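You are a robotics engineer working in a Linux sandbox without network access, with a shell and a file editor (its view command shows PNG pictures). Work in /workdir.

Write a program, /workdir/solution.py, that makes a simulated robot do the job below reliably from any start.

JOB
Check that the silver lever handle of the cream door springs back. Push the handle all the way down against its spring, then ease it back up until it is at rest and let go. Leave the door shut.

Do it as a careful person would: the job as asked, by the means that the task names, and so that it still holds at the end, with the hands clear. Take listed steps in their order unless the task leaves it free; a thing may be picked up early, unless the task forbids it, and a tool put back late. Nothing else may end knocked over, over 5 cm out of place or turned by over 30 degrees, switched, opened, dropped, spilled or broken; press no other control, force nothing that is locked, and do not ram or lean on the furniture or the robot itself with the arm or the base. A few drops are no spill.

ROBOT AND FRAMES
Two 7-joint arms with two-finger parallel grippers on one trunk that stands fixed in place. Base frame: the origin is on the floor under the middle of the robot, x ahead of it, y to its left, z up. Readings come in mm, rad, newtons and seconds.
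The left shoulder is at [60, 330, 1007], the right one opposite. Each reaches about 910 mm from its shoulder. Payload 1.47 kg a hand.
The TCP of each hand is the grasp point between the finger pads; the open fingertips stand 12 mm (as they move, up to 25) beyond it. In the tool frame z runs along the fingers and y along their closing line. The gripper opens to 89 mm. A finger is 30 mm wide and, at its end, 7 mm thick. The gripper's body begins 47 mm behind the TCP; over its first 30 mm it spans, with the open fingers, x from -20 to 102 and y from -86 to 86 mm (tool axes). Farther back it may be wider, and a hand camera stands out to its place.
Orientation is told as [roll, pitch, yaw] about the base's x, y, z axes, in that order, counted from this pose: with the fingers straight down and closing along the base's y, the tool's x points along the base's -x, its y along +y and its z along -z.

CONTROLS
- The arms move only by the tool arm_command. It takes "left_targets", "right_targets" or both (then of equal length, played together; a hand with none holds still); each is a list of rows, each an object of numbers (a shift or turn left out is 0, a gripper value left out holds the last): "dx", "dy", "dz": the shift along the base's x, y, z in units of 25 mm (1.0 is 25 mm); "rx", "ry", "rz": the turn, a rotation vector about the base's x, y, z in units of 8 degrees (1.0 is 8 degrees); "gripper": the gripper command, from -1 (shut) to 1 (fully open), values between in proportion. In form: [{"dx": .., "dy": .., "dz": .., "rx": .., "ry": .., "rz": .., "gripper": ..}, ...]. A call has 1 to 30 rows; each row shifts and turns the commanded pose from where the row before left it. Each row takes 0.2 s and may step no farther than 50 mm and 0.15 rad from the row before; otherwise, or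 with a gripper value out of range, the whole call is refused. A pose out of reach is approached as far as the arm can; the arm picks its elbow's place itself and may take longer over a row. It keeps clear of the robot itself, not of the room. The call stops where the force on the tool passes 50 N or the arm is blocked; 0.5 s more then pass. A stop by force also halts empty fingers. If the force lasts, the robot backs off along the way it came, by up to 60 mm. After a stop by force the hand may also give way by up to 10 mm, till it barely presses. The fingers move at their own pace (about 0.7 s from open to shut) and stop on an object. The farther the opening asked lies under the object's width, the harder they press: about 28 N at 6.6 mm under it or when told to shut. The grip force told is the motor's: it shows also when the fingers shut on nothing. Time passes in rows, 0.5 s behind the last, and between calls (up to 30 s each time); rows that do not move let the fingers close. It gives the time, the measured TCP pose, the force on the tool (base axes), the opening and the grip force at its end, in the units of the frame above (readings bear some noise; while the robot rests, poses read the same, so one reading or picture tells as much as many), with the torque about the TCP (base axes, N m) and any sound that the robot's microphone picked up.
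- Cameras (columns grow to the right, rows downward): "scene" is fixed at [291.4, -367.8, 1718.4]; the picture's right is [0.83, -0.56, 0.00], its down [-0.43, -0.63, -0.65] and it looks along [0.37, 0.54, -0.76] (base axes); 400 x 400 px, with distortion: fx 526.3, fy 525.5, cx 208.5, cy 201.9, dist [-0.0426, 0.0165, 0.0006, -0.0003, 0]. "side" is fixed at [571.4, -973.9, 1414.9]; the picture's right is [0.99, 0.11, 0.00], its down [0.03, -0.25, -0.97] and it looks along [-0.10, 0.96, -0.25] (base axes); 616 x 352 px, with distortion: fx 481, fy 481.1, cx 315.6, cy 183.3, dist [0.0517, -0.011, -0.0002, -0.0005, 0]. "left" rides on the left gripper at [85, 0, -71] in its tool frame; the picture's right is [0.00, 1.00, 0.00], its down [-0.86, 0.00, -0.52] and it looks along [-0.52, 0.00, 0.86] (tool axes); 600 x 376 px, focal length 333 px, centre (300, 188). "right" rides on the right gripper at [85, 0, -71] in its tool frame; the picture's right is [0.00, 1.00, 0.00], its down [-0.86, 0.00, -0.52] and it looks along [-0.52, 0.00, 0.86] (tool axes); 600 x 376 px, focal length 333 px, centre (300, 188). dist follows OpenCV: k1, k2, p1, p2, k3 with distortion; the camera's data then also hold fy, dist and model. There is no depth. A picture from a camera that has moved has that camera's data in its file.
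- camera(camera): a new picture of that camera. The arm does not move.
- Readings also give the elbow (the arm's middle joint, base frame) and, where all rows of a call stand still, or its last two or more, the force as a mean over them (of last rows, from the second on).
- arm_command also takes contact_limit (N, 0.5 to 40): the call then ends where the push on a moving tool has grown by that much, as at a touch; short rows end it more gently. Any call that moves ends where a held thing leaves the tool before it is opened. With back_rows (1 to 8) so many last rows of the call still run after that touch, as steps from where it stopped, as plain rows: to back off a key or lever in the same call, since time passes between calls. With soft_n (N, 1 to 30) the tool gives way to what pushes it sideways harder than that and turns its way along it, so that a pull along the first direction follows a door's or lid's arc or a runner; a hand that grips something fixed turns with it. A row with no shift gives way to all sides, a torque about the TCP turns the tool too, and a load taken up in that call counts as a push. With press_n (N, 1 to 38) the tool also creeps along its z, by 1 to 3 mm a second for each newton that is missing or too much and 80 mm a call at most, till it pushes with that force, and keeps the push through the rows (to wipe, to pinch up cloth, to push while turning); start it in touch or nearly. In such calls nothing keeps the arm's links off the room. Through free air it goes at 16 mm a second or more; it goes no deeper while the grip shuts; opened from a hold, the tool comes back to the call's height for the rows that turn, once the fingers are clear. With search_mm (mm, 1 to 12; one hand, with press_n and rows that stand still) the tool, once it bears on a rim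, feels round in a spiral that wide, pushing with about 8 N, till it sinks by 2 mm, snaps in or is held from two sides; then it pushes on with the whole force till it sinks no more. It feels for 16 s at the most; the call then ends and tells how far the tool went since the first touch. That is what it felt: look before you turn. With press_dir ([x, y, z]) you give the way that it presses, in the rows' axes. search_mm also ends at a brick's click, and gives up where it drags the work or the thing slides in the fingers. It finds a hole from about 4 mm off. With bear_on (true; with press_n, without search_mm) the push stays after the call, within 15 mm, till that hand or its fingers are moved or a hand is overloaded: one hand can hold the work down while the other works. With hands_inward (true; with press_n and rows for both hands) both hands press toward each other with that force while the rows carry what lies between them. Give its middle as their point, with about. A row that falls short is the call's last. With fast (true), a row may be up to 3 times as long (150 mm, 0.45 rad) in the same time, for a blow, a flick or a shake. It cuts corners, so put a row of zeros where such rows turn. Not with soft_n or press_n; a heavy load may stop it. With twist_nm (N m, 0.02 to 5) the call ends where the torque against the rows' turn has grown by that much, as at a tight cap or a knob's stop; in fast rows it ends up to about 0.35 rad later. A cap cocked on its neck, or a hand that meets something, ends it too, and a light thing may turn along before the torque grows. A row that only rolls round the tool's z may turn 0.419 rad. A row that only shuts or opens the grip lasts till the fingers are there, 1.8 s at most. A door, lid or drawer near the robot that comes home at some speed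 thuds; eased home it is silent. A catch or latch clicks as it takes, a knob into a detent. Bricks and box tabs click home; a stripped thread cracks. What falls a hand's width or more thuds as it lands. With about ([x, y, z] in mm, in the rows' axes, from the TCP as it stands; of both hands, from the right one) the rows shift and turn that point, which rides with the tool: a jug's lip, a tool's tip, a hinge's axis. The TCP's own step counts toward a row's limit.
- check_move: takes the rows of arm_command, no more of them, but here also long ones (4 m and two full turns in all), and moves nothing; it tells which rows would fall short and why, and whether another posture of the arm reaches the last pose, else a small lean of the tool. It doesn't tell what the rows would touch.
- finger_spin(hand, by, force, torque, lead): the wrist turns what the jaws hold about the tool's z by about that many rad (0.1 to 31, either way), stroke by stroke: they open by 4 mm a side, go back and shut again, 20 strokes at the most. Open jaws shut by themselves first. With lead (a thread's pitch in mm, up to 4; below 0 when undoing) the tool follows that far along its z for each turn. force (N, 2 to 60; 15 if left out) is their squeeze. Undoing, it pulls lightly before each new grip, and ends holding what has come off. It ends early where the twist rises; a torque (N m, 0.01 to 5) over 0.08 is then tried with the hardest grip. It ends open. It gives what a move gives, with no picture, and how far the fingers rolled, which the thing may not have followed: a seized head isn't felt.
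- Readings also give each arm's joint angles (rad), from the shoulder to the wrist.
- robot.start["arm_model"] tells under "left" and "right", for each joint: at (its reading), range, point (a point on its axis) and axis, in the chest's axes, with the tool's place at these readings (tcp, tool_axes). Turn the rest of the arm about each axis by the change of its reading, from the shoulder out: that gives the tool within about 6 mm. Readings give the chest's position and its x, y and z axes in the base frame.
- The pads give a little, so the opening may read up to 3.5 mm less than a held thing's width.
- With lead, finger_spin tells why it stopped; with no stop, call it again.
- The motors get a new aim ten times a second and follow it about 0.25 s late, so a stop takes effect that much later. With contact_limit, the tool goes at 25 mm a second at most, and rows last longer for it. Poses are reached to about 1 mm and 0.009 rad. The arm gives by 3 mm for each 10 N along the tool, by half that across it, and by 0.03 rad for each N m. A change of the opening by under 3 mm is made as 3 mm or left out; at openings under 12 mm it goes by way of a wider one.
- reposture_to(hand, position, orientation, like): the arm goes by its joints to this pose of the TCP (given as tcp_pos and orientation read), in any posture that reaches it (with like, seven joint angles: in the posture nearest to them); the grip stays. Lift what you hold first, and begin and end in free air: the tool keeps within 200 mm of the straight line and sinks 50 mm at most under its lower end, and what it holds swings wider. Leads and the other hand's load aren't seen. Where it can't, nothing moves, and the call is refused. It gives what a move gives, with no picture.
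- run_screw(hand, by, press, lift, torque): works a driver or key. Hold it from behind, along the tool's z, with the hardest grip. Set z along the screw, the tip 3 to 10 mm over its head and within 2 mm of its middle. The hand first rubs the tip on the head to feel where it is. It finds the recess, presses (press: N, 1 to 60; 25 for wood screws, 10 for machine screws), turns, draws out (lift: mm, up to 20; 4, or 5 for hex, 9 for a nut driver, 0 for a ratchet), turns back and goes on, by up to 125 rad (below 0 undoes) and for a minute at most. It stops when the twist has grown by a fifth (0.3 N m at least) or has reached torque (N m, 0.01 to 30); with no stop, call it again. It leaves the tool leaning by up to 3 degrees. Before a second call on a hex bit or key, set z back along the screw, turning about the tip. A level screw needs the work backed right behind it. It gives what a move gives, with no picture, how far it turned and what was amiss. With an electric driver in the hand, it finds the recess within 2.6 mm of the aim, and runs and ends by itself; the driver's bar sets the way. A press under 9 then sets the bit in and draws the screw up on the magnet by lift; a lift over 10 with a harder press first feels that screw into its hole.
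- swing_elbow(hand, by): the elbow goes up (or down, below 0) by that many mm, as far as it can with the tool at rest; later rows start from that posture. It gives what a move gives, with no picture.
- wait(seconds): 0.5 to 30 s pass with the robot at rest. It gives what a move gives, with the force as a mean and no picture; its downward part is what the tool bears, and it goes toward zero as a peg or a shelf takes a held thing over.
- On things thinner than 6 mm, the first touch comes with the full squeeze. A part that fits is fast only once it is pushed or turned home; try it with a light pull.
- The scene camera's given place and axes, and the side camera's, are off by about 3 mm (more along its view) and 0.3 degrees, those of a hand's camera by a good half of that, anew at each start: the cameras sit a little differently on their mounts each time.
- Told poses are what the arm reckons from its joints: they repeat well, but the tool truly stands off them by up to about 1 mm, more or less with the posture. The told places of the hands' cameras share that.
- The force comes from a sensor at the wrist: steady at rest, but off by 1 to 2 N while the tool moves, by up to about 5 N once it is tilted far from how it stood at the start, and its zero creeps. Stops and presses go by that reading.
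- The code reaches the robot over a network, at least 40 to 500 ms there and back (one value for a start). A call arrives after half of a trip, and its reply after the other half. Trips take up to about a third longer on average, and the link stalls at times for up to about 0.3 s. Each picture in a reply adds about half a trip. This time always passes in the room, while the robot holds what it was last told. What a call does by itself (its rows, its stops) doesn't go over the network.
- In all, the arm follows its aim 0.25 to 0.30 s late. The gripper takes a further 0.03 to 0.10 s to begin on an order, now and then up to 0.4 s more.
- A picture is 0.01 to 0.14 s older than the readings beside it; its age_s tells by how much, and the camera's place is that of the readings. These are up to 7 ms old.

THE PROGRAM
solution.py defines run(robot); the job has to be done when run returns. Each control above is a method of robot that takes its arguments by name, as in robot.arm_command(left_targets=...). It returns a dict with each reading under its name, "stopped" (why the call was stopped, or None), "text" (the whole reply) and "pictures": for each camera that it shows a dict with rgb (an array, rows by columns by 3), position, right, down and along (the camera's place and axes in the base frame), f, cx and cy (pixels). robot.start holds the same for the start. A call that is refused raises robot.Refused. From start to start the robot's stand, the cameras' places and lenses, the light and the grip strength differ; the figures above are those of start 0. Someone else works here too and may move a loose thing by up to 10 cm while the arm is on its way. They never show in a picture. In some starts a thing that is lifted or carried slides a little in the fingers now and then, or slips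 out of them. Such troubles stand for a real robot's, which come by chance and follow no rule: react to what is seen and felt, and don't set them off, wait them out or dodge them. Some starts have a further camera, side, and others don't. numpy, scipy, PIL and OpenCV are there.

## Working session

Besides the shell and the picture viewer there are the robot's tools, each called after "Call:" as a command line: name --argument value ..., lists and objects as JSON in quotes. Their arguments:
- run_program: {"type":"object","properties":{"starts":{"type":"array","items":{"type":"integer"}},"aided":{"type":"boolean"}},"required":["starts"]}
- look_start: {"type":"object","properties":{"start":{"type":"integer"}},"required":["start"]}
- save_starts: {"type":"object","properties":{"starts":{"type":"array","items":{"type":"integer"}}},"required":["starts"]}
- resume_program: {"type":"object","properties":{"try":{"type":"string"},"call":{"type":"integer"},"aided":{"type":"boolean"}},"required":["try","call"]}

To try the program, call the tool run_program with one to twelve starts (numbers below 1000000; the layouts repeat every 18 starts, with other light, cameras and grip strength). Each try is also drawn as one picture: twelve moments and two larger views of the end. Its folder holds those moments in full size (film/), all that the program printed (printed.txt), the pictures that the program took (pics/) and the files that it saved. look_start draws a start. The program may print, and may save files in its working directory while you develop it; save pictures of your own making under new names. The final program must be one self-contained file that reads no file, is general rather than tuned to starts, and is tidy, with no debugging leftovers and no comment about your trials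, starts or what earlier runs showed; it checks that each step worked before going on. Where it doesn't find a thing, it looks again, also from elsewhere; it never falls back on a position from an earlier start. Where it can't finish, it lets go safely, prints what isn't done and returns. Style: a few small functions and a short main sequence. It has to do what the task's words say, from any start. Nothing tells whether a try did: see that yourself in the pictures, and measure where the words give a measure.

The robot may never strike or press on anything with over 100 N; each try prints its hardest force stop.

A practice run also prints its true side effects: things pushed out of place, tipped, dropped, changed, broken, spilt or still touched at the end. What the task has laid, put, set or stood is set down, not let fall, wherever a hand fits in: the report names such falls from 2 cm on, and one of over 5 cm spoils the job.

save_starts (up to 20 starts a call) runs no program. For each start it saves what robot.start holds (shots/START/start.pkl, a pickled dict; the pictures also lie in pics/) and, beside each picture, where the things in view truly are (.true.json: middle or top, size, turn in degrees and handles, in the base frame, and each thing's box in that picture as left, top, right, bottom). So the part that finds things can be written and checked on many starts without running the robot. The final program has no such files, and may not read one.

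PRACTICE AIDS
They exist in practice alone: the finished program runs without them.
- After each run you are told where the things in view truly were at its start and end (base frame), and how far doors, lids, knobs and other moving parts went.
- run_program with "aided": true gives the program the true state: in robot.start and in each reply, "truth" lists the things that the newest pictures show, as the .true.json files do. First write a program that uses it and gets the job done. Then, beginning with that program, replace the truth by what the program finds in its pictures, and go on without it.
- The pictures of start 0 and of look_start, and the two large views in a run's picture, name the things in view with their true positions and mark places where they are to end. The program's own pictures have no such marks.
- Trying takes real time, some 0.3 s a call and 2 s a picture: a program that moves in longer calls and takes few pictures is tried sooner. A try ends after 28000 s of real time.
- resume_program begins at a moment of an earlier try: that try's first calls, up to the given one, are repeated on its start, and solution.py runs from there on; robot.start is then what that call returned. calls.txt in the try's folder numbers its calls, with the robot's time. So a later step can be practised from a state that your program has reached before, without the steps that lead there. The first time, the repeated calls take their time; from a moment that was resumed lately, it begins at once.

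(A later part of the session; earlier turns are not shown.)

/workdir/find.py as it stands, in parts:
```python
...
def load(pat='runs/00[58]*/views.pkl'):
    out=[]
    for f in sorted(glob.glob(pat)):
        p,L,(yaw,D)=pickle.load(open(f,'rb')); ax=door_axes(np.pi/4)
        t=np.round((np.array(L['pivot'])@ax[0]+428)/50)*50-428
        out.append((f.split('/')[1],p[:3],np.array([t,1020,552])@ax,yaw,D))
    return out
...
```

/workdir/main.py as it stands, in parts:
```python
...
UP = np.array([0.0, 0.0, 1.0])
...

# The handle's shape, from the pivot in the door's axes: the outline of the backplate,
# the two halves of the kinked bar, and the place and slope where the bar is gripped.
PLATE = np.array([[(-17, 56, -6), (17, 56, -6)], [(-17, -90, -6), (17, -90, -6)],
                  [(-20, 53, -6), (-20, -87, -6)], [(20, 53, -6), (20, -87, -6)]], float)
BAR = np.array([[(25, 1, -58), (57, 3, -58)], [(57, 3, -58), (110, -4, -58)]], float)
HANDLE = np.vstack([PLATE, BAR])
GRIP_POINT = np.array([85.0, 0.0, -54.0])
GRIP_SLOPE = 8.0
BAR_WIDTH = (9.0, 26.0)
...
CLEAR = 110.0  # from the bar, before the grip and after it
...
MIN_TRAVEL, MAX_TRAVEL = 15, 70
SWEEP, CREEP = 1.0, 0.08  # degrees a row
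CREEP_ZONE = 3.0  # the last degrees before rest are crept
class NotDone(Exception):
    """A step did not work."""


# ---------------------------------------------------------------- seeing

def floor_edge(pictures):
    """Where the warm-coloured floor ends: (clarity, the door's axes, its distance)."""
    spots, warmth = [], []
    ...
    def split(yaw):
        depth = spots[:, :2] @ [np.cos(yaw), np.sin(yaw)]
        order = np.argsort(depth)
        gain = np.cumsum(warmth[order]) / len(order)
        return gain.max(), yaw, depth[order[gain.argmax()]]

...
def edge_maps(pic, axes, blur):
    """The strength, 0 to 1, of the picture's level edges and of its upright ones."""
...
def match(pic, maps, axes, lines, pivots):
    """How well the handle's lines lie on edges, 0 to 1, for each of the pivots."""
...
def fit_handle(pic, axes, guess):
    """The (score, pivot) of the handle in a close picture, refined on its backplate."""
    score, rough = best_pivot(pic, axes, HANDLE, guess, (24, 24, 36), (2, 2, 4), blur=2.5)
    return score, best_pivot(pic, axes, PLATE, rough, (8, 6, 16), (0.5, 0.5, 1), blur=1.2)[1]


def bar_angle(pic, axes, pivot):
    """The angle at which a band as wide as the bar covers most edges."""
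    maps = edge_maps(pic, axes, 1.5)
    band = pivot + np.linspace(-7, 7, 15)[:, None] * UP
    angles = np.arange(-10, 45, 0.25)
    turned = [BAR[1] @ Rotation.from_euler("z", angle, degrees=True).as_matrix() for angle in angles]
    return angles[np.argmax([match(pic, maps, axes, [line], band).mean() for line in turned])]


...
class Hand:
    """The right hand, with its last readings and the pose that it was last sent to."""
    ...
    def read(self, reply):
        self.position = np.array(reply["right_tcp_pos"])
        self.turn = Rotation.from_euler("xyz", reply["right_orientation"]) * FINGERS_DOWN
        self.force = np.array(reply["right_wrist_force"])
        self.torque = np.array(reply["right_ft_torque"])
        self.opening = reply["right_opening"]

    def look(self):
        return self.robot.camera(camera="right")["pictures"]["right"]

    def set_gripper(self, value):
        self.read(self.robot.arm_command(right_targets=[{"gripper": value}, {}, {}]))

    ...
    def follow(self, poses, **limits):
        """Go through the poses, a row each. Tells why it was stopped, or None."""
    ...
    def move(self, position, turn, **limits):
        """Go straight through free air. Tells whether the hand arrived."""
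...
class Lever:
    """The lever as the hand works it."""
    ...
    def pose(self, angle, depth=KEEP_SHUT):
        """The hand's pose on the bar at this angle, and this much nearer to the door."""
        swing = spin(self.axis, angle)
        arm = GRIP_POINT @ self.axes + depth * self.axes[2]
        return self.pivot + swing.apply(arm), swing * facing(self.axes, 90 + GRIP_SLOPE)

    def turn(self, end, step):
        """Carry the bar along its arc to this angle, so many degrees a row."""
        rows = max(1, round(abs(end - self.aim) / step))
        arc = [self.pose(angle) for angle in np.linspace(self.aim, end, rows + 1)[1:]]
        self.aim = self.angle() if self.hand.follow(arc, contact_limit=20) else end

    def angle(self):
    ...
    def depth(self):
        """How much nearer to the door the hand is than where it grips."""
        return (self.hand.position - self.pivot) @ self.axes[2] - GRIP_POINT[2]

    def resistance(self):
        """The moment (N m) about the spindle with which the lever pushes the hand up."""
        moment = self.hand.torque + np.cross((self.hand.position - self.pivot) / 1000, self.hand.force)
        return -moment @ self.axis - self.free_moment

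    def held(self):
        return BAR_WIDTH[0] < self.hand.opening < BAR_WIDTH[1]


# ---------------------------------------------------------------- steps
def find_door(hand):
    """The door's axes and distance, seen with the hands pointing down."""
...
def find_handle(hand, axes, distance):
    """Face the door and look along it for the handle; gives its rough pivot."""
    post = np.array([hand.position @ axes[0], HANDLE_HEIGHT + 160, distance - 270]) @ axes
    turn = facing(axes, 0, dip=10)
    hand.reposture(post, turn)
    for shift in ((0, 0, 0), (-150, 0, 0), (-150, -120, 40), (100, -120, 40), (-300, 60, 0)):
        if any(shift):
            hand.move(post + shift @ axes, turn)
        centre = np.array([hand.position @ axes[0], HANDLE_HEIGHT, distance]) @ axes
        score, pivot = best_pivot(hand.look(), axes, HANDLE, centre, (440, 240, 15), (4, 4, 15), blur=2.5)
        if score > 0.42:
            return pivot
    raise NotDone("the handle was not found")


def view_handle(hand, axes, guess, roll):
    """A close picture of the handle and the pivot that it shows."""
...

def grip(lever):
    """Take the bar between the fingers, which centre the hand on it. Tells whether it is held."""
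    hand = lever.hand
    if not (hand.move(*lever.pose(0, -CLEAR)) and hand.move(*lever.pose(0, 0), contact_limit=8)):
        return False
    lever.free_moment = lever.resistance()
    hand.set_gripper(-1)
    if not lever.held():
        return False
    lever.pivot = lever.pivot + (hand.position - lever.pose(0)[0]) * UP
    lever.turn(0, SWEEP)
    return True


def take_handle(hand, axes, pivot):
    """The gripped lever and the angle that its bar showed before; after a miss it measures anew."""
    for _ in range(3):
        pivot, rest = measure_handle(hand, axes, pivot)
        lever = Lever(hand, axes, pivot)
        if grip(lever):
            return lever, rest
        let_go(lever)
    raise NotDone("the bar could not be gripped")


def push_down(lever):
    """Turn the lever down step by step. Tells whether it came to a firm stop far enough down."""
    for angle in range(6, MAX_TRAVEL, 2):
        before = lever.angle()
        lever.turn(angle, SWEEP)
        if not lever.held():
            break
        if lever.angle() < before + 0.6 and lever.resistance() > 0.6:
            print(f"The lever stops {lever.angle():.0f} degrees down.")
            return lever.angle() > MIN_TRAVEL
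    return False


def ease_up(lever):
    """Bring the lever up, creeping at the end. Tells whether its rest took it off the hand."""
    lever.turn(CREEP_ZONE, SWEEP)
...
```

```bash
cd /workdir && python3 - <<'EOF'
s = open('main.py').read()
s = s.replace('''# The handle's shape, from the pivot in the door's axes: the outline of the backplate,
# the two halves of the kinked bar, and the place and slope where the bar is gripped.
''', '''# The handle's shape, from the pivot in the door's axes: the outline of the backplate, the
# kinked bar, the part of it that a close picture takes in, and where the bar is gripped.
''')
s = s.replace("HANDLE = np.vstack([PLATE, BAR])\n", "NEAR_BAR = np.array([[(25, 1, -58), (57, 3, -58)], [(57, 3, -58), (80, 0, -58)]], float)\n")
s = s.replace("best_pivot(pic, axes, HANDLE, guess, (24, 24, 36), (2, 2, 4), blur=2.5)", "best_pivot(pic, axes, [*PLATE, *NEAR_BAR], guess, (32, 40, 36), (2, 2, 4), blur=2.5)")
s = s.replace('''        score, pivot = best_pivot(hand.look(), axes, HANDLE, centre, (440, 240, 15), (4, 4, 15), blur=2.5)
''', '''        score, pivot = best_pivot(hand.look(), axes, [*PLATE, *BAR], centre,
                                  reach=(440, 240, 15), step=(4, 4, 15), blur=2.5)
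''')
s = s.replace('''    maps = edge_maps(pic, axes, 1.5)
    band''', '''    maps = edge_maps(pic, axes, 1.0)
    band''')
s = s.replace("turned = [BAR[1] @", "turned = [NEAR_BAR @")
s = s.replace("match(pic, maps, axes, [line], band).mean() for line in turned", "match(pic, maps, axes, lines, band).mean() for lines in turned")
open('main.py', 'w').write(s)
EOF
cat > exp_fault.py <<'EOF'

_fe, _bp2, _fh, _mh = floor_edge, best_pivot, fit_handle, measure_handle
_n = dict(fe=0, bp=0, fh=0, mh=0)
def floor_edge(p):
    r = _fe(p); _n['fe'] += 1
    print('floor', round(r[0], 2), 'yaw %.1f' % np.degrees(np.arctan2(r[1][2][1], r[1][2][0])), round(r[2]))
    return (0, *r[1:]) if _n['fe'] <= _k['fe'] else r
def best_pivot(pic, axes, lines, centre, reach, step, blur):
    r = _bp2(pic, axes, lines, centre, reach, step, blur)
    if reach[0] > 100:
        _n['bp'] += 1
        print('  at', (axes @ r[1]).round())
        if _n['bp'] <= _k['bp']: return 0, r[1]
    return r
def fit_handle(*a):
    r = _fh(*a); _n['fh'] += 1
    return (0, r[1]) if _n['fh'] <= _k['fh'] else r
def measure_handle(hand, axes, guess):
    p, a = _mh(hand, axes, guess); _n['mh'] += 1
    return (p + np.array(_k['off']) @ axes if _n['mh'] == 1 else p), a
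_run2 = run
def run(robot):
    global _k
    cases = [dict(fe=1, bp=1, fh=1, off=(0, 0, -35)), dict(fe=2, bp=2, fh=2, off=(0, 0, -35)), dict(fe=1, bp=3, fh=0, off=(5, -5, 6)), dict(fe=2, bp=4, fh=0, off=(-6, 6, -8)), dict(fe=0, bp=0, fh=0, off=(6, 6, 0)), dict(fe=0, bp=0, fh=0, off=(-6, -7, 0))]
    import os, re
    i = int(abs(robot.start['pictures']['scene']['f'] * 10)) % len(cases)
    _k = cases[i]; print('case', _k)
    _run2(robot)
EOF
cat main.py dev.py exp_fault.py > solution.py; python3 -c "import solution"; python3 - <<'EOF'
import pickle
for s in range(36):
    st = pickle.load(open(f'/workdir/shots/{s}/start.pkl', 'rb'))
    print(s, int(abs(st['pictures']['scene']['f'] * 10)) % 6, end='; ')
EOF
```

```text
0 1; 1 1; 2 1; 3 1; 4 1; 5 1; 6 1; 7 1; 8 1; 9 1; 10 0; 11 1; 12 1; 13 1; 14 1; 15 1; 16 1; 17 1; 18 1; 19 1; 20 1; 21 1; 22 1; 23 1; 24 1; 25 1; 26 1; 27 1; 28 1; 29 1; 30 0; 31 1; 32 3; 33 1; 34 1; 35 1; 
```

```bash
cd /workdir && sed -i "s/i = int(abs(robot.start\['pictures'\]\['scene'\]\['f'\] \* 10)) % len(cases)/i = int(round(abs(robot.start['pictures']['scene']['position'][0] * 10))) % len(cases)/" exp_fault.py && cat main.py dev.py exp_fault.py > solution.py; python3 - <<'EOF'
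import pickle
for s in range(36):
    st = pickle.load(open(f'/workdir/shots/{s}/start.pkl', 'rb'))
    print(s, int(round(abs(st['pictures']['scene']['position'][0] * 10))) % 6, end='; ')
EOF
```

```text
0 4; 1 2; 2 1; 3 1; 4 3; 5 0; 6 1; 7 2; 8 4; 9 5; 10 5; 11 2; 12 5; 13 5; 14 1; 15 1; 16 5; 17 3; 18 0; 19 5; 20 5; 21 0; 22 3; 23 5; 24 4; 25 2; 26 2; 27 3; 28 0; 29 0; 30 5; 31 0; 32 2; 33 1; 34 5; 35 2; 
```

Call:
run_program --starts '[5,18,2,6,1,7,4,22,0,8,9,10]' --aided true

```text
start 5: the program ran to its end; ended at 114 s after 62 calls; force stops 0; side effects: none; picture: runs/017_start5/film.png
truly, at the start (base frame, mm): door lever middle [715.0, 94.0, 1021.0], turned to -0.0 degrees (shut 0.0, open 40.0); door middle [511.0, 298.0, 999.0], turned to 0.0 degrees (shut 0.0, open 100.0)
truly, at the end (base frame, mm): door lever middle [715.0, 94.0, 1021.0], turned to -0.0 degrees (shut 0.0, open 40.0); door middle [510.0, 298.0, 999.0], turned to 0.0 degrees (shut 0.0, open 100.0)
truly, parts that move: door lever turns from 0 (shut) to 40 (open) degrees: -0 at the start, -0 to 40 on the way, -0 at the end; door turns from 0 (shut) to 100 (open) degrees: 0 at the start, 0 to 0 on the way, 0 at the end
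case {'fe': 1, 'bp': 1, 'fh': 1, 'off': (0, 0, -35)}
floor 0.45 yaw 44.1 552
floor 0.46 yaw 43.5 560
search 0.61
  at [-460. 1032.  545.]
search 0.66
  at [-462. 1004.  575.]
bar angle 2.0
pivot err [  2.    2.5 -35.9] scores [0.74, 0.7, 0.62]
bar angle 2.25
pivot err [ 1.1  2.  -1.4] scores [0.74, 0.7, 0.62, 0.67, 0.66]
The lever stops 41 degrees down.
The lever is at rest; just before, its spring pushed up with 0.13 N m.
bar angle 2.25
Done: the handle went down to its stop and is back at rest; the door is shut.
maxF 10.2

start 18: the program ran to its end; ended at 127 s after 62 calls; force stops 0; side effects: none; picture: runs/017_start18/film.png
truly, at the start (base frame, mm): door lever middle [679.0, 130.0, 1021.0], turned to -0.0 degrees (shut 0.0, open 40.0); door middle [475.0, 334.0, 999.0], turned to 0.0 degrees (shut 0.0, open 100.0)
truly, at the end (base frame, mm): door lever middle [679.0, 130.0, 1021.0], turned to -0.0 degrees (shut 0.0, open 40.0); door middle [475.0, 334.0, 999.0], turned to 0.0 degrees (shut 0.0, open 100.0)
truly, parts that move: door lever turns from 0 (shut) to 40 (open) degrees: -0 at the start, -0 to 40 on the way, -0 at the end; door turns from 0 (shut) to 100 (open) degrees: 0 at the start, 0 to 0 on the way, 0 at the end
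case {'fe': 1, 'bp': 1, 'fh': 1, 'off': (0, 0, -35)}
floor 0.45 yaw 44.2 547
floor 0.45 yaw 43.3 561
search 0.58
  at [-408. 1036.  546.]
search 0.67
  at [-417. 1036.  546.]
bar angle 2.25
pivot err [  2.2   2.2 -33.2] scores [0.76, 0.66, 0.61]
bar angle 2.25
pivot err [0.1 1.8 0.8] scores [0.76, 0.66, 0.61, 0.71, 0.61]
The lever stops 41 degrees down.
The lever is at rest; just before, its spring pushed up with 0.25 N m.
bar angle 2.5
Done: the handle went down to its stop and is back at rest; the door is shut.
maxF 10.5

start 2: the program ran to its end; ended at 74 s after 42 calls; force stops 0; side effects: none; picture: runs/017_start2/film.png
truly, at the start (base frame, mm): door lever middle [715.0, 94.0, 1021.0], turned to -0.0 degrees (shut 0.0, open 40.0); door middle [511.0, 298.0, 999.0], turned to 0.0 degrees (shut 0.0, open 100.0)
truly, at the end (base frame, mm): door lever middle [715.0, 94.0, 1021.0], turned to -0.0 degrees (shut 0.0, open 40.0); door middle [511.0, 298.0, 999.0], turned to 0.0 degrees (shut 0.0, open 100.0)
truly, parts that move: door lever turns from 0 (shut) to 40 (open) degrees: -0 at the start, -0 to 30.5 on the way, -0 at the end; door turns from 0 (shut) to 100 (open) degrees: 0 at the start, 0 to 0 on the way, 0 at the end
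case {'fe': 2, 'bp': 2, 'fh': 2, 'off': (0, 0, -35)}
floor 0.45 yaw 44.3 551
floor 0.45 yaw 43.6 554
floor 0.45 yaw 43.8 550
search 0.62
  at [-463. 1028.  550.]
search 0.65
  at [-469. 1028.  550.]
search 0.46
  at [-468. 1016.  565.]
bar angle 1.75
pivot err [  0.8   0.8 -31.2] scores [0.72, 0.7, 0.78, 0.75]
HEARD 69.3 ['heard: thud']
Not done: the lever did not go all the way down.
maxF 10.5

start 6: the program ran to its end; ended at 124 s after 68 calls; force stops 0; side effects: none; picture: runs/017_start6/film.png
truly, at the start (base frame, mm): door lever middle [679.0, 130.0, 1021.0], turned to -0.0 degrees (shut 0.0, open 40.0); door middle [475.0, 334.0, 999.0], turned to 0.0 degrees (shut 0.0, open 100.0)
truly, at the end (base frame, mm): door lever middle [679.0, 130.0, 1021.0], turned to -0.0 degrees (shut 0.0, open 40.0); door middle [475.0, 334.0, 999.0], turned to 0.0 degrees (shut 0.0, open 100.0)
truly, parts that move: door lever turns from 0 (shut) to 40 (open) degrees: -0 at the start, -0 to 40 on the way, -0 at the end; door turns from 0 (shut) to 100 (open) degrees: 0 at the start, 0 to 0 on the way, 0 at the end
case {'fe': 2, 'bp': 2, 'fh': 2, 'off': (0, 0, -35)}
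floor 0.45 yaw 43.9 558
floor 0.46 yaw 43.7 559
floor 0.46 yaw 43.8 557
search 0.63
  at [-408. 1032.  542.]
search 0.68
  at [-418. 1032.  542.]
search 0.62
  at [-417. 1020.  557.]
bar angle 2.75
pivot err [  2.3   1.5 -32.5] scores [0.76, 0.71, 0.71, 0.69]
bar angle 2.75
pivot err [1.3 1.8 2.5] scores [0.76, 0.71, 0.71, 0.69, 0.71, 0.67]
The lever stops 41 degrees down.
The lever is at rest; just before, its spring pushed up with 0.25 N m.
bar angle 2.75
Done: the handle went down to its stop and is back at rest; the door is shut.
maxF 9.4

start 1: the program ran to its end; ended at 99 s after 52 calls; force stops 0; side effects: none; picture: runs/017_start1/film.png
truly, at the start (base frame, mm): door lever middle [750.0, 59.0, 1021.0], turned to -0.0 degrees (shut 0.0, open 40.0); door middle [546.0, 263.0, 999.0], turned to 0.0 degrees (shut 0.0, open 100.0)
truly, at the end (base frame, mm): door lever middle [750.0, 59.0, 1021.0], turned to -0.0 degrees (shut 0.0, open 40.0); door middle [546.0, 263.0, 999.0], turned to -0.0 degrees (shut 0.0, open 100.0)
truly, parts that move: door lever turns from 0 (shut) to 40 (open) degrees: -0 at the start, -0 to 40 on the way, -0 at the end; door turns from 0 (shut) to 100 (open) degrees: 0 at the start, 0 to 0 on the way, -0 at the end
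case {'fe': 1, 'bp': 3, 'fh': 0, 'off': (5, -5, 6)}
floor 0.45 yaw 44.1 557
floor 0.46 yaw 43.7 561
search 0.64
  at [-505. 1032.  546.]
search 0.58
  at [-515. 1028.  561.]
search 0.59
  at [-514. 1020.  561.]
search 0.55
  at [-521. 1012.  576.]
bar angle 1.5
pivot err [ 4.6 -3.2  6.9] scores [0.77, 0.67]
The lever stops 43 degrees down.
The lever is at rest; just before, its spring pushed up with 0.13 N m.
bar angle 2.25
Done: the handle went down to its stop and is back at rest; the door is shut.
maxF 9.9

start 7: the program ran to its end; ended at 105 s after 54 calls; force stops 0; side effects: none; picture: runs/017_start7/film.png
truly, at the start (base frame, mm): door lever middle [750.0, 59.0, 1021.0], turned to -0.0 degrees (shut 0.0, open 40.0); door middle [546.0, 263.0, 999.0], turned to 0.0 degrees (shut 0.0, open 100.0)
truly, at the end (base frame, mm): door lever middle [749.0, 58.0, 1021.0], turned to -0.0 degrees (shut 0.0, open 40.0); door middle [545.0, 262.0, 999.0], turned to 0.1 degrees (shut 0.0, open 100.0)
truly, parts that move: door lever turns from 0 (shut) to 40 (open) degrees: -0 at the start, -0 to 40 on the way, -0 at the end; door turns from 0 (shut) to 100 (open) degrees: 0 at the start, 0 to 0.1 on the way, 0.1 at the end
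case {'fe': 1, 'bp': 3, 'fh': 0, 'off': (5, -5, 6)}
floor 0.45 yaw 44.0 558
floor 0.45 yaw 43.9 559
search 0.67
  at [-514. 1020.  559.]
search 0.66
  at [-519. 1032.  544.]
search 0.61
  at [-519. 1020.  559.]
search 0.62
  at [-524. 1012.  574.]
bar angle 2.25
pivot err [ 5.1 -3.5  9.3] scores [0.74, 0.67]
The lever stops 42 degrees down.
The lever is at rest; just before, its spring pushed up with 0.02 N m.
bar angle 2.25
Done: the handle went down to its stop and is back at rest; the door is shut.
maxF 5.5

start 4: the program ran to its end; ended at 92 s after 55 calls; force stops 0; side effects: none; picture: runs/017_start4/film.png
truly, at the start (base frame, mm): door lever middle [750.0, 59.0, 1021.0], turned to -0.0 degrees (shut 0.0, open 40.0); door middle [546.0, 263.0, 999.0], turned to 0.0 degrees (shut 0.0, open 100.0)
truly, at the end (base frame, mm): door lever middle [750.0, 59.0, 1021.0], turned to -0.0 degrees (shut 0.0, open 40.0); door middle [546.0, 263.0, 999.0], turned to -0.0 degrees (shut 0.0, open 100.0)
truly, parts that move: door lever turns from 0 (shut) to 40 (open) degrees: -0 at the start, -0 to 40 on the way, -0 at the end; door turns from 0 (shut) to 100 (open) degrees: 0 at the start, 0 to 0 on the way, -0 at the end
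case {'fe': 2, 'bp': 4, 'fh': 0, 'off': (-6, 6, -8)}
floor 0.45 yaw 44.4 552
floor 0.46 yaw 44.3 552
floor 0.45 yaw 44.5 550
search 0.66
  at [-506. 1032.  535.]
search 0.66
  at [-519. 1032.  535.]
search 0.63
  at [-521. 1012.  565.]
search 0.29
  at [-454.  872.  565.]
search 0.61
  at [-522. 1024.  550.]
bar angle 1.5
pivot err [-3.4  6.5 -9.2] scores [0.72, 0.71]
The lever stops 38 degrees down.
HEARD 84.6 ['heard: thud']
The lever is at rest; just before, its spring pushed up with 0.09 N m.
bar angle 1.75
Done: the handle went down to its stop and is back at rest; the door is shut.
maxF 17.3

start 22: the program ran to its end; ended at 105 s after 58 calls; force stops 0; side effects: none; picture: runs/017_start22/film.png
truly, at the start (base frame, mm): door lever middle [750.0, 59.0, 1021.0], turned to -0.0 degrees (shut 0.0, open 40.0); door middle [546.0, 263.0, 999.0], turned to 0.0 degrees (shut 0.0, open 100.0)
truly, at the end (base frame, mm): door lever middle [750.0, 59.0, 1021.0], turned to -0.0 degrees (shut 0.0, open 40.0); door middle [546.0, 263.0, 999.0], turned to -0.0 degrees (shut 0.0, open 100.0)
truly, parts that move: door lever turns from 0 (shut) to 40 (open) degrees: -0 at the start, -0 to 40 on the way, -0 at the end; door turns from 0 (shut) to 100 (open) degrees: 0 at the start, 0 to 0 on the way, -0 at the end
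case {'fe': 2, 'bp': 4, 'fh': 0, 'off': (-6, 6, -8)}
floor 0.45 yaw 44.1 554
floor 0.46 yaw 43.5 563
floor 0.46 yaw 43.5 562
search 0.66
  at [-500. 1032.  547.]
search 0.66
  at [-510. 1032.  547.]
search 0.58
  at [-514. 1012.  577.]
search 0.28
  at [-440.  872.  562.]
search 0.59
  at [-512. 1016.  562.]
bar angle 1.75
pivot err [-4.5  7.8 -9.9] scores [0.69, 0.68]
The lever stops 39 degrees down.
The lever is at rest; just before, its spring pushed up with 0.26 N m.
bar angle 2.75
Done: the handle went down to its stop and is back at rest; the door is shut.
maxF 11.6

start 0: the program ran to its end; ended at 98 s after 45 calls; force stops 0; side effects: none; picture: runs/017_start0/film.png
truly, at the start (base frame, mm): door lever middle [679.0, 130.0, 1021.0], turned to -0.0 degrees (shut 0.0, open 40.0); door middle [475.0, 334.0, 999.0], turned to 0.0 degrees (shut 0.0, open 100.0)
truly, at the end (base frame, mm): door lever middle [679.0, 130.0, 1021.0], turned to -0.0 degrees (shut 0.0, open 40.0); door middle [475.0, 334.0, 999.0], turned to 0.0 degrees (shut 0.0, open 100.0)
truly, parts that move: door lever turns from 0 (shut) to 40 (open) degrees: -0 at the start, -0 to 40 on the way, -0 at the end; door turns from 0 (shut) to 100 (open) degrees: 0 at the start, 0 to 0 on the way, 0 at the end
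case {'fe': 0, 'bp': 0, 'fh': 0, 'off': (6, 6, 0)}
floor 0.45 yaw 44.1 555
search 0.62
  at [-418. 1020.  555.]
bar angle 2.25
pivot err [5.7 6.8 1.6] scores [0.78, 0.69]
The lever stops 43 degrees down.
The lever is at rest; just before, its spring pushed up with 0.22 N m.
bar angle 1.25
Done: the handle went down to its stop and is back at rest; the door is shut.
maxF 10.5

start 8: the program ran to its end; ended at 77 s after 46 calls; force stops 0; side effects: none; picture: runs/017_start8/film.png
truly, at the start (base frame, mm): door lever middle [715.0, 94.0, 1021.0], turned to -0.0 degrees (shut 0.0, open 40.0); door middle [511.0, 298.0, 999.0], turned to 0.0 degrees (shut 0.0, open 100.0)
truly, at the end (base frame, mm): door lever middle [715.0, 94.0, 1021.0], turned to -0.0 degrees (shut 0.0, open 40.0); door middle [511.0, 298.0, 999.0], turned to -0.0 degrees (shut 0.0, open 100.0)
truly, parts that move: door lever turns from 0 (shut) to 40 (open) degrees: -0 at the start, -0 to 40 on the way, -0 at the end; door turns from 0 (shut) to 100 (open) degrees: 0 at the start, 0 to 0 on the way, -0 at the end
case {'fe': 0, 'bp': 0, 'fh': 0, 'off': (6, 6, 0)}
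floor 0.45 yaw 44.0 552
search 0.69
  at [-466. 1028.  552.]
bar angle 2.25
pivot err [5.2 7.5 1.4] scores [0.7, 0.64]
The lever stops 43 degrees down.
The lever is at rest; just before, its spring pushed up with 0.29 N m.
bar angle 2.25
Done: the handle went down to its stop and is back at rest; the door is shut.
maxF 11.5

start 9: the program ran to its end; ended at 75 s after 45 calls; force stops 0; side effects: none; picture: runs/017_start9/film.png
truly, at the start (base frame, mm): door lever middle [679.0, 130.0, 1021.0], turned to -0.0 degrees (shut 0.0, open 40.0); door middle [475.0, 334.0, 999.0], turned to 0.0 degrees (shut 0.0, open 100.0)
truly, at the end (base frame, mm): door lever middle [679.0, 130.0, 1021.0], turned to -0.0 degrees (shut 0.0, open 40.0); door middle [475.0, 334.0, 999.0], turned to 0.0 degrees (shut 0.0, open 100.0)
truly, parts that move: door lever turns from 0 (shut) to 40 (open) degrees: -0 at the start, -0 to 40 on the way, -0 at the end; door turns from 0 (shut) to 100 (open) degrees: 0 at the start, 0 to 0 on the way, 0 at the end
case {'fe': 0, 'bp': 0, 'fh': 0, 'off': (-6, -7, 0)}
floor 0.45 yaw 44.2 547
search 0.62
  at [-417. 1024.  547.]
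bar angle 1.5
pivot err [-4.5 -6.8 -1.8] scores [0.75, 0.67]
The lever stops 37 degrees down.
The lever is at rest; just before, its spring pushed up with 0.07 N m.
bar angle 2.25
Done: the handle went down to its stop and is back at rest; the door is shut.
maxF 11.3

start 10: the program ran to its end; ended at 73 s after 44 calls; force stops 0; side effects: none; picture: runs/017_start10/film.png
truly, at the start (base frame, mm): door lever middle [750.0, 59.0, 1021.0], turned to -0.0 degrees (shut 0.0, open 40.0); door middle [546.0, 263.0, 999.0], turned to 0.0 degrees (shut 0.0, open 100.0)
truly, at the end (base frame, mm): door lever middle [750.0, 59.0, 1021.0], turned to -0.0 degrees (shut 0.0, open 40.0); door middle [546.0, 263.0, 999.0], turned to 0.0 degrees (shut 0.0, open 100.0)
truly, parts that move: door lever turns from 0 (shut) to 40 (open) degrees: -0 at the start, -0 to 40 on the way, -0 at the end; door turns from 0 (shut) to 100 (open) degrees: 0 at the start, 0 to 0 on the way, 0 at the end
case {'fe': 0, 'bp': 0, 'fh': 0, 'off': (-6, -7, 0)}
floor 0.46 yaw 44.3 551
search 0.60
  at [-511. 1024.  551.]
bar angle 2.25
pivot err [-3.2 -3.2 -1.4] scores [0.68, 0.72]
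The lever stops 37 degrees down.
The lever is at rest; just before, its spring pushed up with 0.15 N m.
bar angle 1.75
Done: the handle went down to its stop and is back at rest; the door is shut.
maxF 9.2
```

```bash
cd /workdir && python3 - <<'EOF'
s = open('main.py').read()
s = s.replace('''    """A step did not work."""

''', '''    """A step did not work."""


class Missed(NotDone):
    """The bar is not in the fingers, so another try may help."""

''')
s = s.replace('''        self.aim = self.angle() if self.hand.follow(arc, contact_limit=20) else end
''', '''        stopped = self.hand.follow(arc, contact_limit=20)
        self.aim = self.angle() if stopped else end
        if not BAR_WIDTH[0] < self.hand.opening < BAR_WIDTH[1]:
            raise Missed("the bar is not in the fingers")
''')
s = s.replace('''
    def held(self):
        return BAR_WIDTH[0] < self.hand.opening < BAR_WIDTH[1]
''', '')
s = s[:s.index('def grip(lever):')] + '''def grip(lever):
    """Take the bar between the fingers, which centre the hand on it."""
    hand = lever.hand
    if not (hand.move(*lever.pose(0, -CLEAR)) and hand.move(*lever.pose(0, 0), contact_limit=8)):
        raise Missed("the hand did not get to the bar")
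    lever.free_moment = lever.resistance()
    hand.set_gripper(-1)
    lever.pivot = lever.pivot + (hand.position - lever.pose(0)[0]) * UP
    lever.turn(0, SWEEP)


def push_down(lever):
    """Turn the lever down step by step. Tells whether it came to a firm stop far enough down."""
    for angle in range(6, MAX_TRAVEL, 2):
        before = lever.angle()
        lever.turn(angle, SWEEP)
        if lever.angle() < before + 0.6 and lever.resistance() > 0.6:
            print(f"The lever stops {lever.angle():.0f} degrees down.")
            return lever.angle() > MIN_TRAVEL
    return False


def ease_up(lever):
    """Bring the lever up, creeping at the end, till its rest takes it off the hand."""
    lever.turn(CREEP_ZONE, SWEEP)
    spring = lever.resistance()
    for angle in np.arange(CREEP_ZONE - 0.5, -2 * CREEP_ZONE, -0.5):
        lever.turn(angle, CREEP)
        if lever.resistance() < -0.2:
            print(f"The lever is at rest; just before, its spring pushed up with {spring:.2f} N m.")
            return
    raise NotDone("the lever's rest was not felt")


def let_go(lever):
    hand = lever.hand
    hand.set_gripper(1)
    if not hand.move(hand.position - (CLEAR + lever.depth()) * lever.axes[2], hand.turn):
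        raise NotDone("the hand did not get clear of the handle")


def work_lever(lever):
    """Grip, down, up and let go. A lever that is blocked on the way is eased up as well."""
    try:
        grip(lever)
        shut = lever.depth()
        at_stop = push_down(lever)
        ease_up(lever)
        gap = shut - lever.depth()
    finally:
        let_go(lever)
    if not at_stop:
        raise NotDone("the lever did not go all the way down")
    if gap > 4:
        raise NotDone(f"the door has come open by {gap:.0f} mm")


def confirm_rest(hand, axes, pivot, rest):
    """See that the bar stands as before, now that nothing holds it."""
    pic, pivot = view_handle(hand, axes, pivot, roll=90)
    droop = bar_angle(pic, axes, pivot) - rest
    if abs(droop) > 4:
        raise NotDone(f"the lever stands {droop:.0f} degrees off its rest")


def check_handle(hand, axes, pivot):
    """Measure the handle and work it; start over where the fingers miss or lose the bar."""
    for _ in range(3):
        pivot, rest = measure_handle(hand, axes, pivot)
        try:
            work_lever(Lever(hand, axes, pivot))
        except Missed as trouble:
            print(f"Missed: {trouble}.")
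            continue
        confirm_rest(hand, axes, pivot, rest)
        return
    raise NotDone("the bar could not be held")


def run(robot):
    hand = Hand(robot)
    try:
        axes, distance = find_door(hand)
        pivot = find_handle(hand, axes, distance)
        check_handle(hand, axes, pivot)
        print("Done: the handle went down to its stop and is back at rest; the door is shut.")
    except (NotDone, robot.Refused) as trouble:
        print(f"Not done: {trouble}.")
'''
open('main.py', 'w').write(s)
EOF
cat > exp_thud.py <<'EOF'

QUIET = True
def work_lever(lever):
    hand = lever.hand
    grip(lever)
    spy = hand.robot
    def thuds(n0): return sum('thud' in l for l in spy.lines[n0:])
    def now(): return float(spy.lines[-1].split('now [')[1].split(',')[0])
    def steps():
        for a in np.arange(2, -4, -.5):
            lever.turn(a, CREEP)
            if now() < .2: break
    def cont(rate):
        for a in np.arange(2.5 - 30 * rate, -4, -30 * rate):
            lever.turn(a, rate)
            if now() < .2: break
    def rollonly():
        lever.turn(1.5, CREEP)
        p = lever.pose(1.5)[0]
        for a0 in np.arange(1.5, -5, -1.5):
            hand.follow([(p, lever.pose(a)[1]) for a in np.linspace(a0, a0 - 1.5, 16)[1:]])
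            if now() < .2: break
        hand.follow([lever.pose(0)] * 2); lever.aim = 0
    def preload(dz):
        for a0 in np.arange(2.5, -5, -1.5):
            hand.follow([(lever.pose(a)[0] + dz * UP, lever.pose(a)[1]) for a in np.linspace(a0, a0 - 1.5, 26)[1:]])
            if now() < .2: break
        hand.follow([lever.pose(0)] * 2); lever.aim = 0
    strategies = {'steps': steps, 'cont.03': lambda: cont(.03), 'roll': rollonly, 'low4': lambda: preload(-4)}
    res = {k: [] for k in strategies}
    for rep in range(6):
        for k, f in strategies.items():
            lever.turn(7, SWEEP); lever.turn(2.5, SWEEP / 2)
            n0 = len(spy.lines); f(); res[k].append((thuds(n0), now()))
    print('THUDS', {k: (sum(r[0] for r in v), sum(r[1] < .3 for r in v)) for k, v in res.items()})
    let_go(lever)
EOF
cat main.py dev.py exp_thud.py > solution.py; python3 -c "import solution"
```

```text
(no output)
```

Call:
run_program --starts '[1,4,10,17,30,7,12,19]' --aided true

```text
start 1: the program ran to its end; ended at 555 s after 163 calls; force stops 0; side effects: none; picture: runs/018_start1/film.png
truly, at the start (base frame, mm): door lever middle [750.0, 59.0, 1021.0], turned to -0.0 degrees (shut 0.0, open 40.0); door middle [546.0, 263.0, 999.0], turned to 0.0 degrees (shut 0.0, open 100.0)
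truly, at the end (base frame, mm): door lever middle [749.0, 58.0, 1021.0], turned to -0.0 degrees (shut 0.0, open 40.0); door middle [545.0, 262.0, 999.0], turned to 0.1 degrees (shut 0.0, open 100.0)
truly, parts that move: door lever turns from 0 (shut) to 40 (open) degrees: -0 at the start, -0 to 7.3 on the way, -0 at the end; door turns from 0 (shut) to 100 (open) degrees: 0 at the start, 0 to 0.1 on the way, 0.1 at the end
search 0.68
bar angle 2.0
pivot err [-0.5  2.2 -1.1] scores [0.66, 0.65]
THUDS {'steps': (1, 6), 'cont.03': (0, 6), 'roll': (1, 3), 'low4': (0, 1)}
Not done: the hand did not get clear of the handle.
maxF 9.1

start 4: the program ran to its end; ended at 471 s after 157 calls; force stops 0; side effects: none; picture: runs/018_start4/film.png
truly, at the start (base frame, mm): door lever middle [750.0, 59.0, 1021.0], turned to -0.0 degrees (shut 0.0, open 40.0); door middle [546.0, 263.0, 999.0], turned to 0.0 degrees (shut 0.0, open 100.0)
truly, at the end (base frame, mm): door lever middle [749.0, 58.0, 1021.0], turned to -0.0 degrees (shut 0.0, open 40.0); door middle [545.0, 262.0, 999.0], turned to 0.1 degrees (shut 0.0, open 100.0)
truly, parts that move: door lever turns from 0 (shut) to 40 (open) degrees: -0 at the start, -0 to 7.1 on the way, -0 at the end; door turns from 0 (shut) to 100 (open) degrees: 0 at the start, 0 to 0.1 on the way, 0.1 at the end
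search 0.66
bar angle 2.0
pivot err [ 2.5  0.5 -2.7] scores [0.73, 0.63]
THUDS {'steps': (1, 6), 'cont.03': (0, 6), 'roll': (0, 4), 'low4': (0, 4)}
bar angle 2.0
Done: the handle went down to its stop and is back at rest; the door is shut.
maxF 8.9

start 10: the program ran to its end; ended at 526 s after 167 calls; force stops 0; side effects: none; picture: runs/018_start10/film.png
truly, at the start (base frame, mm): door lever middle [750.0, 59.0, 1021.0], turned to -0.0 degrees (shut 0.0, open 40.0); door middle [546.0, 263.0, 999.0], turned to 0.0 degrees (shut 0.0, open 100.0)
truly, at the end (base frame, mm): door lever middle [749.0, 58.0, 1021.0], turned to -0.0 degrees (shut 0.0, open 40.0); door middle [545.0, 262.0, 999.0], turned to 0.1 degrees (shut 0.0, open 100.0)
truly, parts that move: door lever turns from 0 (shut) to 40 (open) degrees: -0 at the start, -0 to 7.5 on the way, -0 at the end; door turns from 0 (shut) to 100 (open) degrees: 0 at the start, 0 to 0.1 on the way, 0.1 at the end
search 0.61
bar angle 2.0
pivot err [ 2.3  4.  -0.3] scores [0.69, 0.71]
THUDS {'steps': (0, 6), 'cont.03': (0, 6), 'roll': (1, 2), 'low4': (1, 3)}
bar angle 1.75
Done: the handle went down to its stop and is back at rest; the door is shut.
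maxF 4.3

start 17: the program ran to its end; ended at 499 s after 156 calls; force stops 0; side effects: none; picture: runs/018_start17/film.png
truly, at the start (base frame, mm): door lever middle [715.0, 94.0, 1021.0], turned to -0.0 degrees (shut 0.0, open 40.0); door middle [511.0, 298.0, 999.0], turned to 0.0 degrees (shut 0.0, open 100.0)
truly, at the end (base frame, mm): door lever middle [714.0, 93.0, 1021.0], turned to -0.0 degrees (shut 0.0, open 40.0); door middle [510.0, 298.0, 999.0], turned to 0.1 degrees (shut 0.0, open 100.0)
truly, parts that move: door lever turns from 0 (shut) to 40 (open) degrees: -0 at the start, -0 to 7.1 on the way, -0 at the end; door turns from 0 (shut) to 100 (open) degrees: 0 at the start, 0 to 0.1 on the way, 0.1 at the end
search 0.63
bar angle 2.0
pivot err [ 2.2 -0.8  0.3] scores [0.67, 0.71]
THUDS {'steps': (0, 6), 'cont.03': (0, 6), 'roll': (1, 3), 'low4': (1, 3)}
bar angle 2.25
Done: the handle went down to its stop and is back at rest; the door is shut.
maxF 4.9

start 30: the program ran to its end; ended at 465 s after 149 calls; force stops 0; side effects: none; picture: runs/018_start30/film.png
truly, at the start (base frame, mm): door lever middle [750.0, 59.0, 1021.0], turned to -0.0 degrees (shut 0.0, open 40.0); door middle [546.0, 263.0, 999.0], turned to 0.0 degrees (shut 0.0, open 100.0)
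truly, at the end (base frame, mm): door lever middle [750.0, 58.0, 1021.0], turned to -0.0 degrees (shut 0.0, open 40.0); door middle [546.0, 263.0, 999.0], turned to 0.1 degrees (shut 0.0, open 100.0)
truly, parts that move: door lever turns from 0 (shut) to 40 (open) degrees: -0 at the start, -0 to 6.6 on the way, -0 at the end; door turns from 0 (shut) to 100 (open) degrees: 0 at the start, 0 to 0.1 on the way, 0.1 at the end
search 0.61
bar angle 2.75
pivot err [3.3 4.  3.2] scores [0.65, 0.7]
THUDS {'steps': (1, 6), 'cont.03': (0, 6), 'roll': (1, 6), 'low4': (2, 6)}
bar angle 2.25
Done: the handle went down to its stop and is back at rest; the door is shut.
maxF 7.5

start 7: the program ran to its end; ended at 533 s after 158 calls; force stops 0; side effects: none; picture: runs/018_start7/film.png
truly, at the start (base frame, mm): door lever middle [750.0, 59.0, 1021.0], turned to -0.0 degrees (shut 0.0, open 40.0); door middle [546.0, 263.0, 999.0], turned to 0.0 degrees (shut 0.0, open 100.0)
truly, at the end (base frame, mm): door lever middle [749.0, 58.0, 1021.0], turned to -0.0 degrees (shut 0.0, open 40.0); door middle [545.0, 262.0, 999.0], turned to 0.1 degrees (shut 0.0, open 100.0)
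truly, parts that move: door lever turns from 0 (shut) to 40 (open) degrees: -0 at the start, -0 to 6.8 on the way, -0 at the end; door turns from 0 (shut) to 100 (open) degrees: 0 at the start, 0 to 0.1 on the way, 0.1 at the end
search 0.68
bar angle 2.5
pivot err [0.6 2.  3.6] scores [0.7, 0.66]
THUDS {'steps': (0, 6), 'cont.03': (1, 6), 'roll': (1, 6), 'low4': (0, 5)}
Not done: the hand did not get clear of the handle.
maxF 8.5

start 12: the program ran to its end; ended at 550 s after 168 calls; force stops 0; side effects: none; picture: runs/018_start12/film.png
truly, at the start (base frame, mm): door lever middle [750.0, 59.0, 1021.0], turned to -0.0 degrees (shut 0.0, open 40.0); door middle [546.0, 263.0, 999.0], turned to 0.0 degrees (shut 0.0, open 100.0)
truly, at the end (base frame, mm): door lever middle [749.0, 58.0, 1021.0], turned to -0.0 degrees (shut 0.0, open 40.0); door middle [545.0, 262.0, 999.0], turned to 0.1 degrees (shut 0.0, open 100.0)
truly, parts that move: door lever turns from 0 (shut) to 40 (open) degrees: -0 at the start, -0 to 7.7 on the way, -0 at the end; door turns from 0 (shut) to 100 (open) degrees: 0 at the start, 0 to 0.1 on the way, 0.1 at the end
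search 0.63
bar angle 2.75
pivot err [0.1 3.  1.1] scores [0.67, 0.66]
THUDS {'steps': (1, 6), 'cont.03': (1, 6), 'roll': (2, 0), 'low4': (0, 1)}
Not done: the hand did not get clear of the handle.
maxF 6.2

start 19: the program ran to its end; ended at 510 s after 159 calls; force stops 0; side effects: none; picture: runs/018_start19/film.png
truly, at the start (base frame, mm): door lever middle [750.0, 59.0, 1021.0], turned to -0.0 degrees (shut 0.0, open 40.0); door middle [546.0, 263.0, 999.0], turned to 0.0 degrees (shut 0.0, open 100.0)
truly, at the end (base frame, mm): door lever middle [749.0, 58.0, 1021.0], turned to -0.0 degrees (shut 0.0, open 40.0); door middle [545.0, 262.0, 999.0], turned to 0.1 degrees (shut 0.0, open 100.0)
truly, parts that move: door lever turns from 0 (shut) to 40 (open) degrees: -0 at the start, -0 to 7.4 on the way, -0 at the end; door turns from 0 (shut) to 100 (open) degrees: 0 at the start, 0 to 0.1 on the way, 0.1 at the end
search 0.65
bar angle 2.0
pivot err [2.6 3.  1.1] scores [0.65, 0.67]
THUDS {'steps': (1, 6), 'cont.03': (0, 6), 'roll': (1, 3), 'low4': (1, 0)}
bar angle 1.75
Done: the handle went down to its stop and is back at rest; the door is shut.
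maxF 9.2
```

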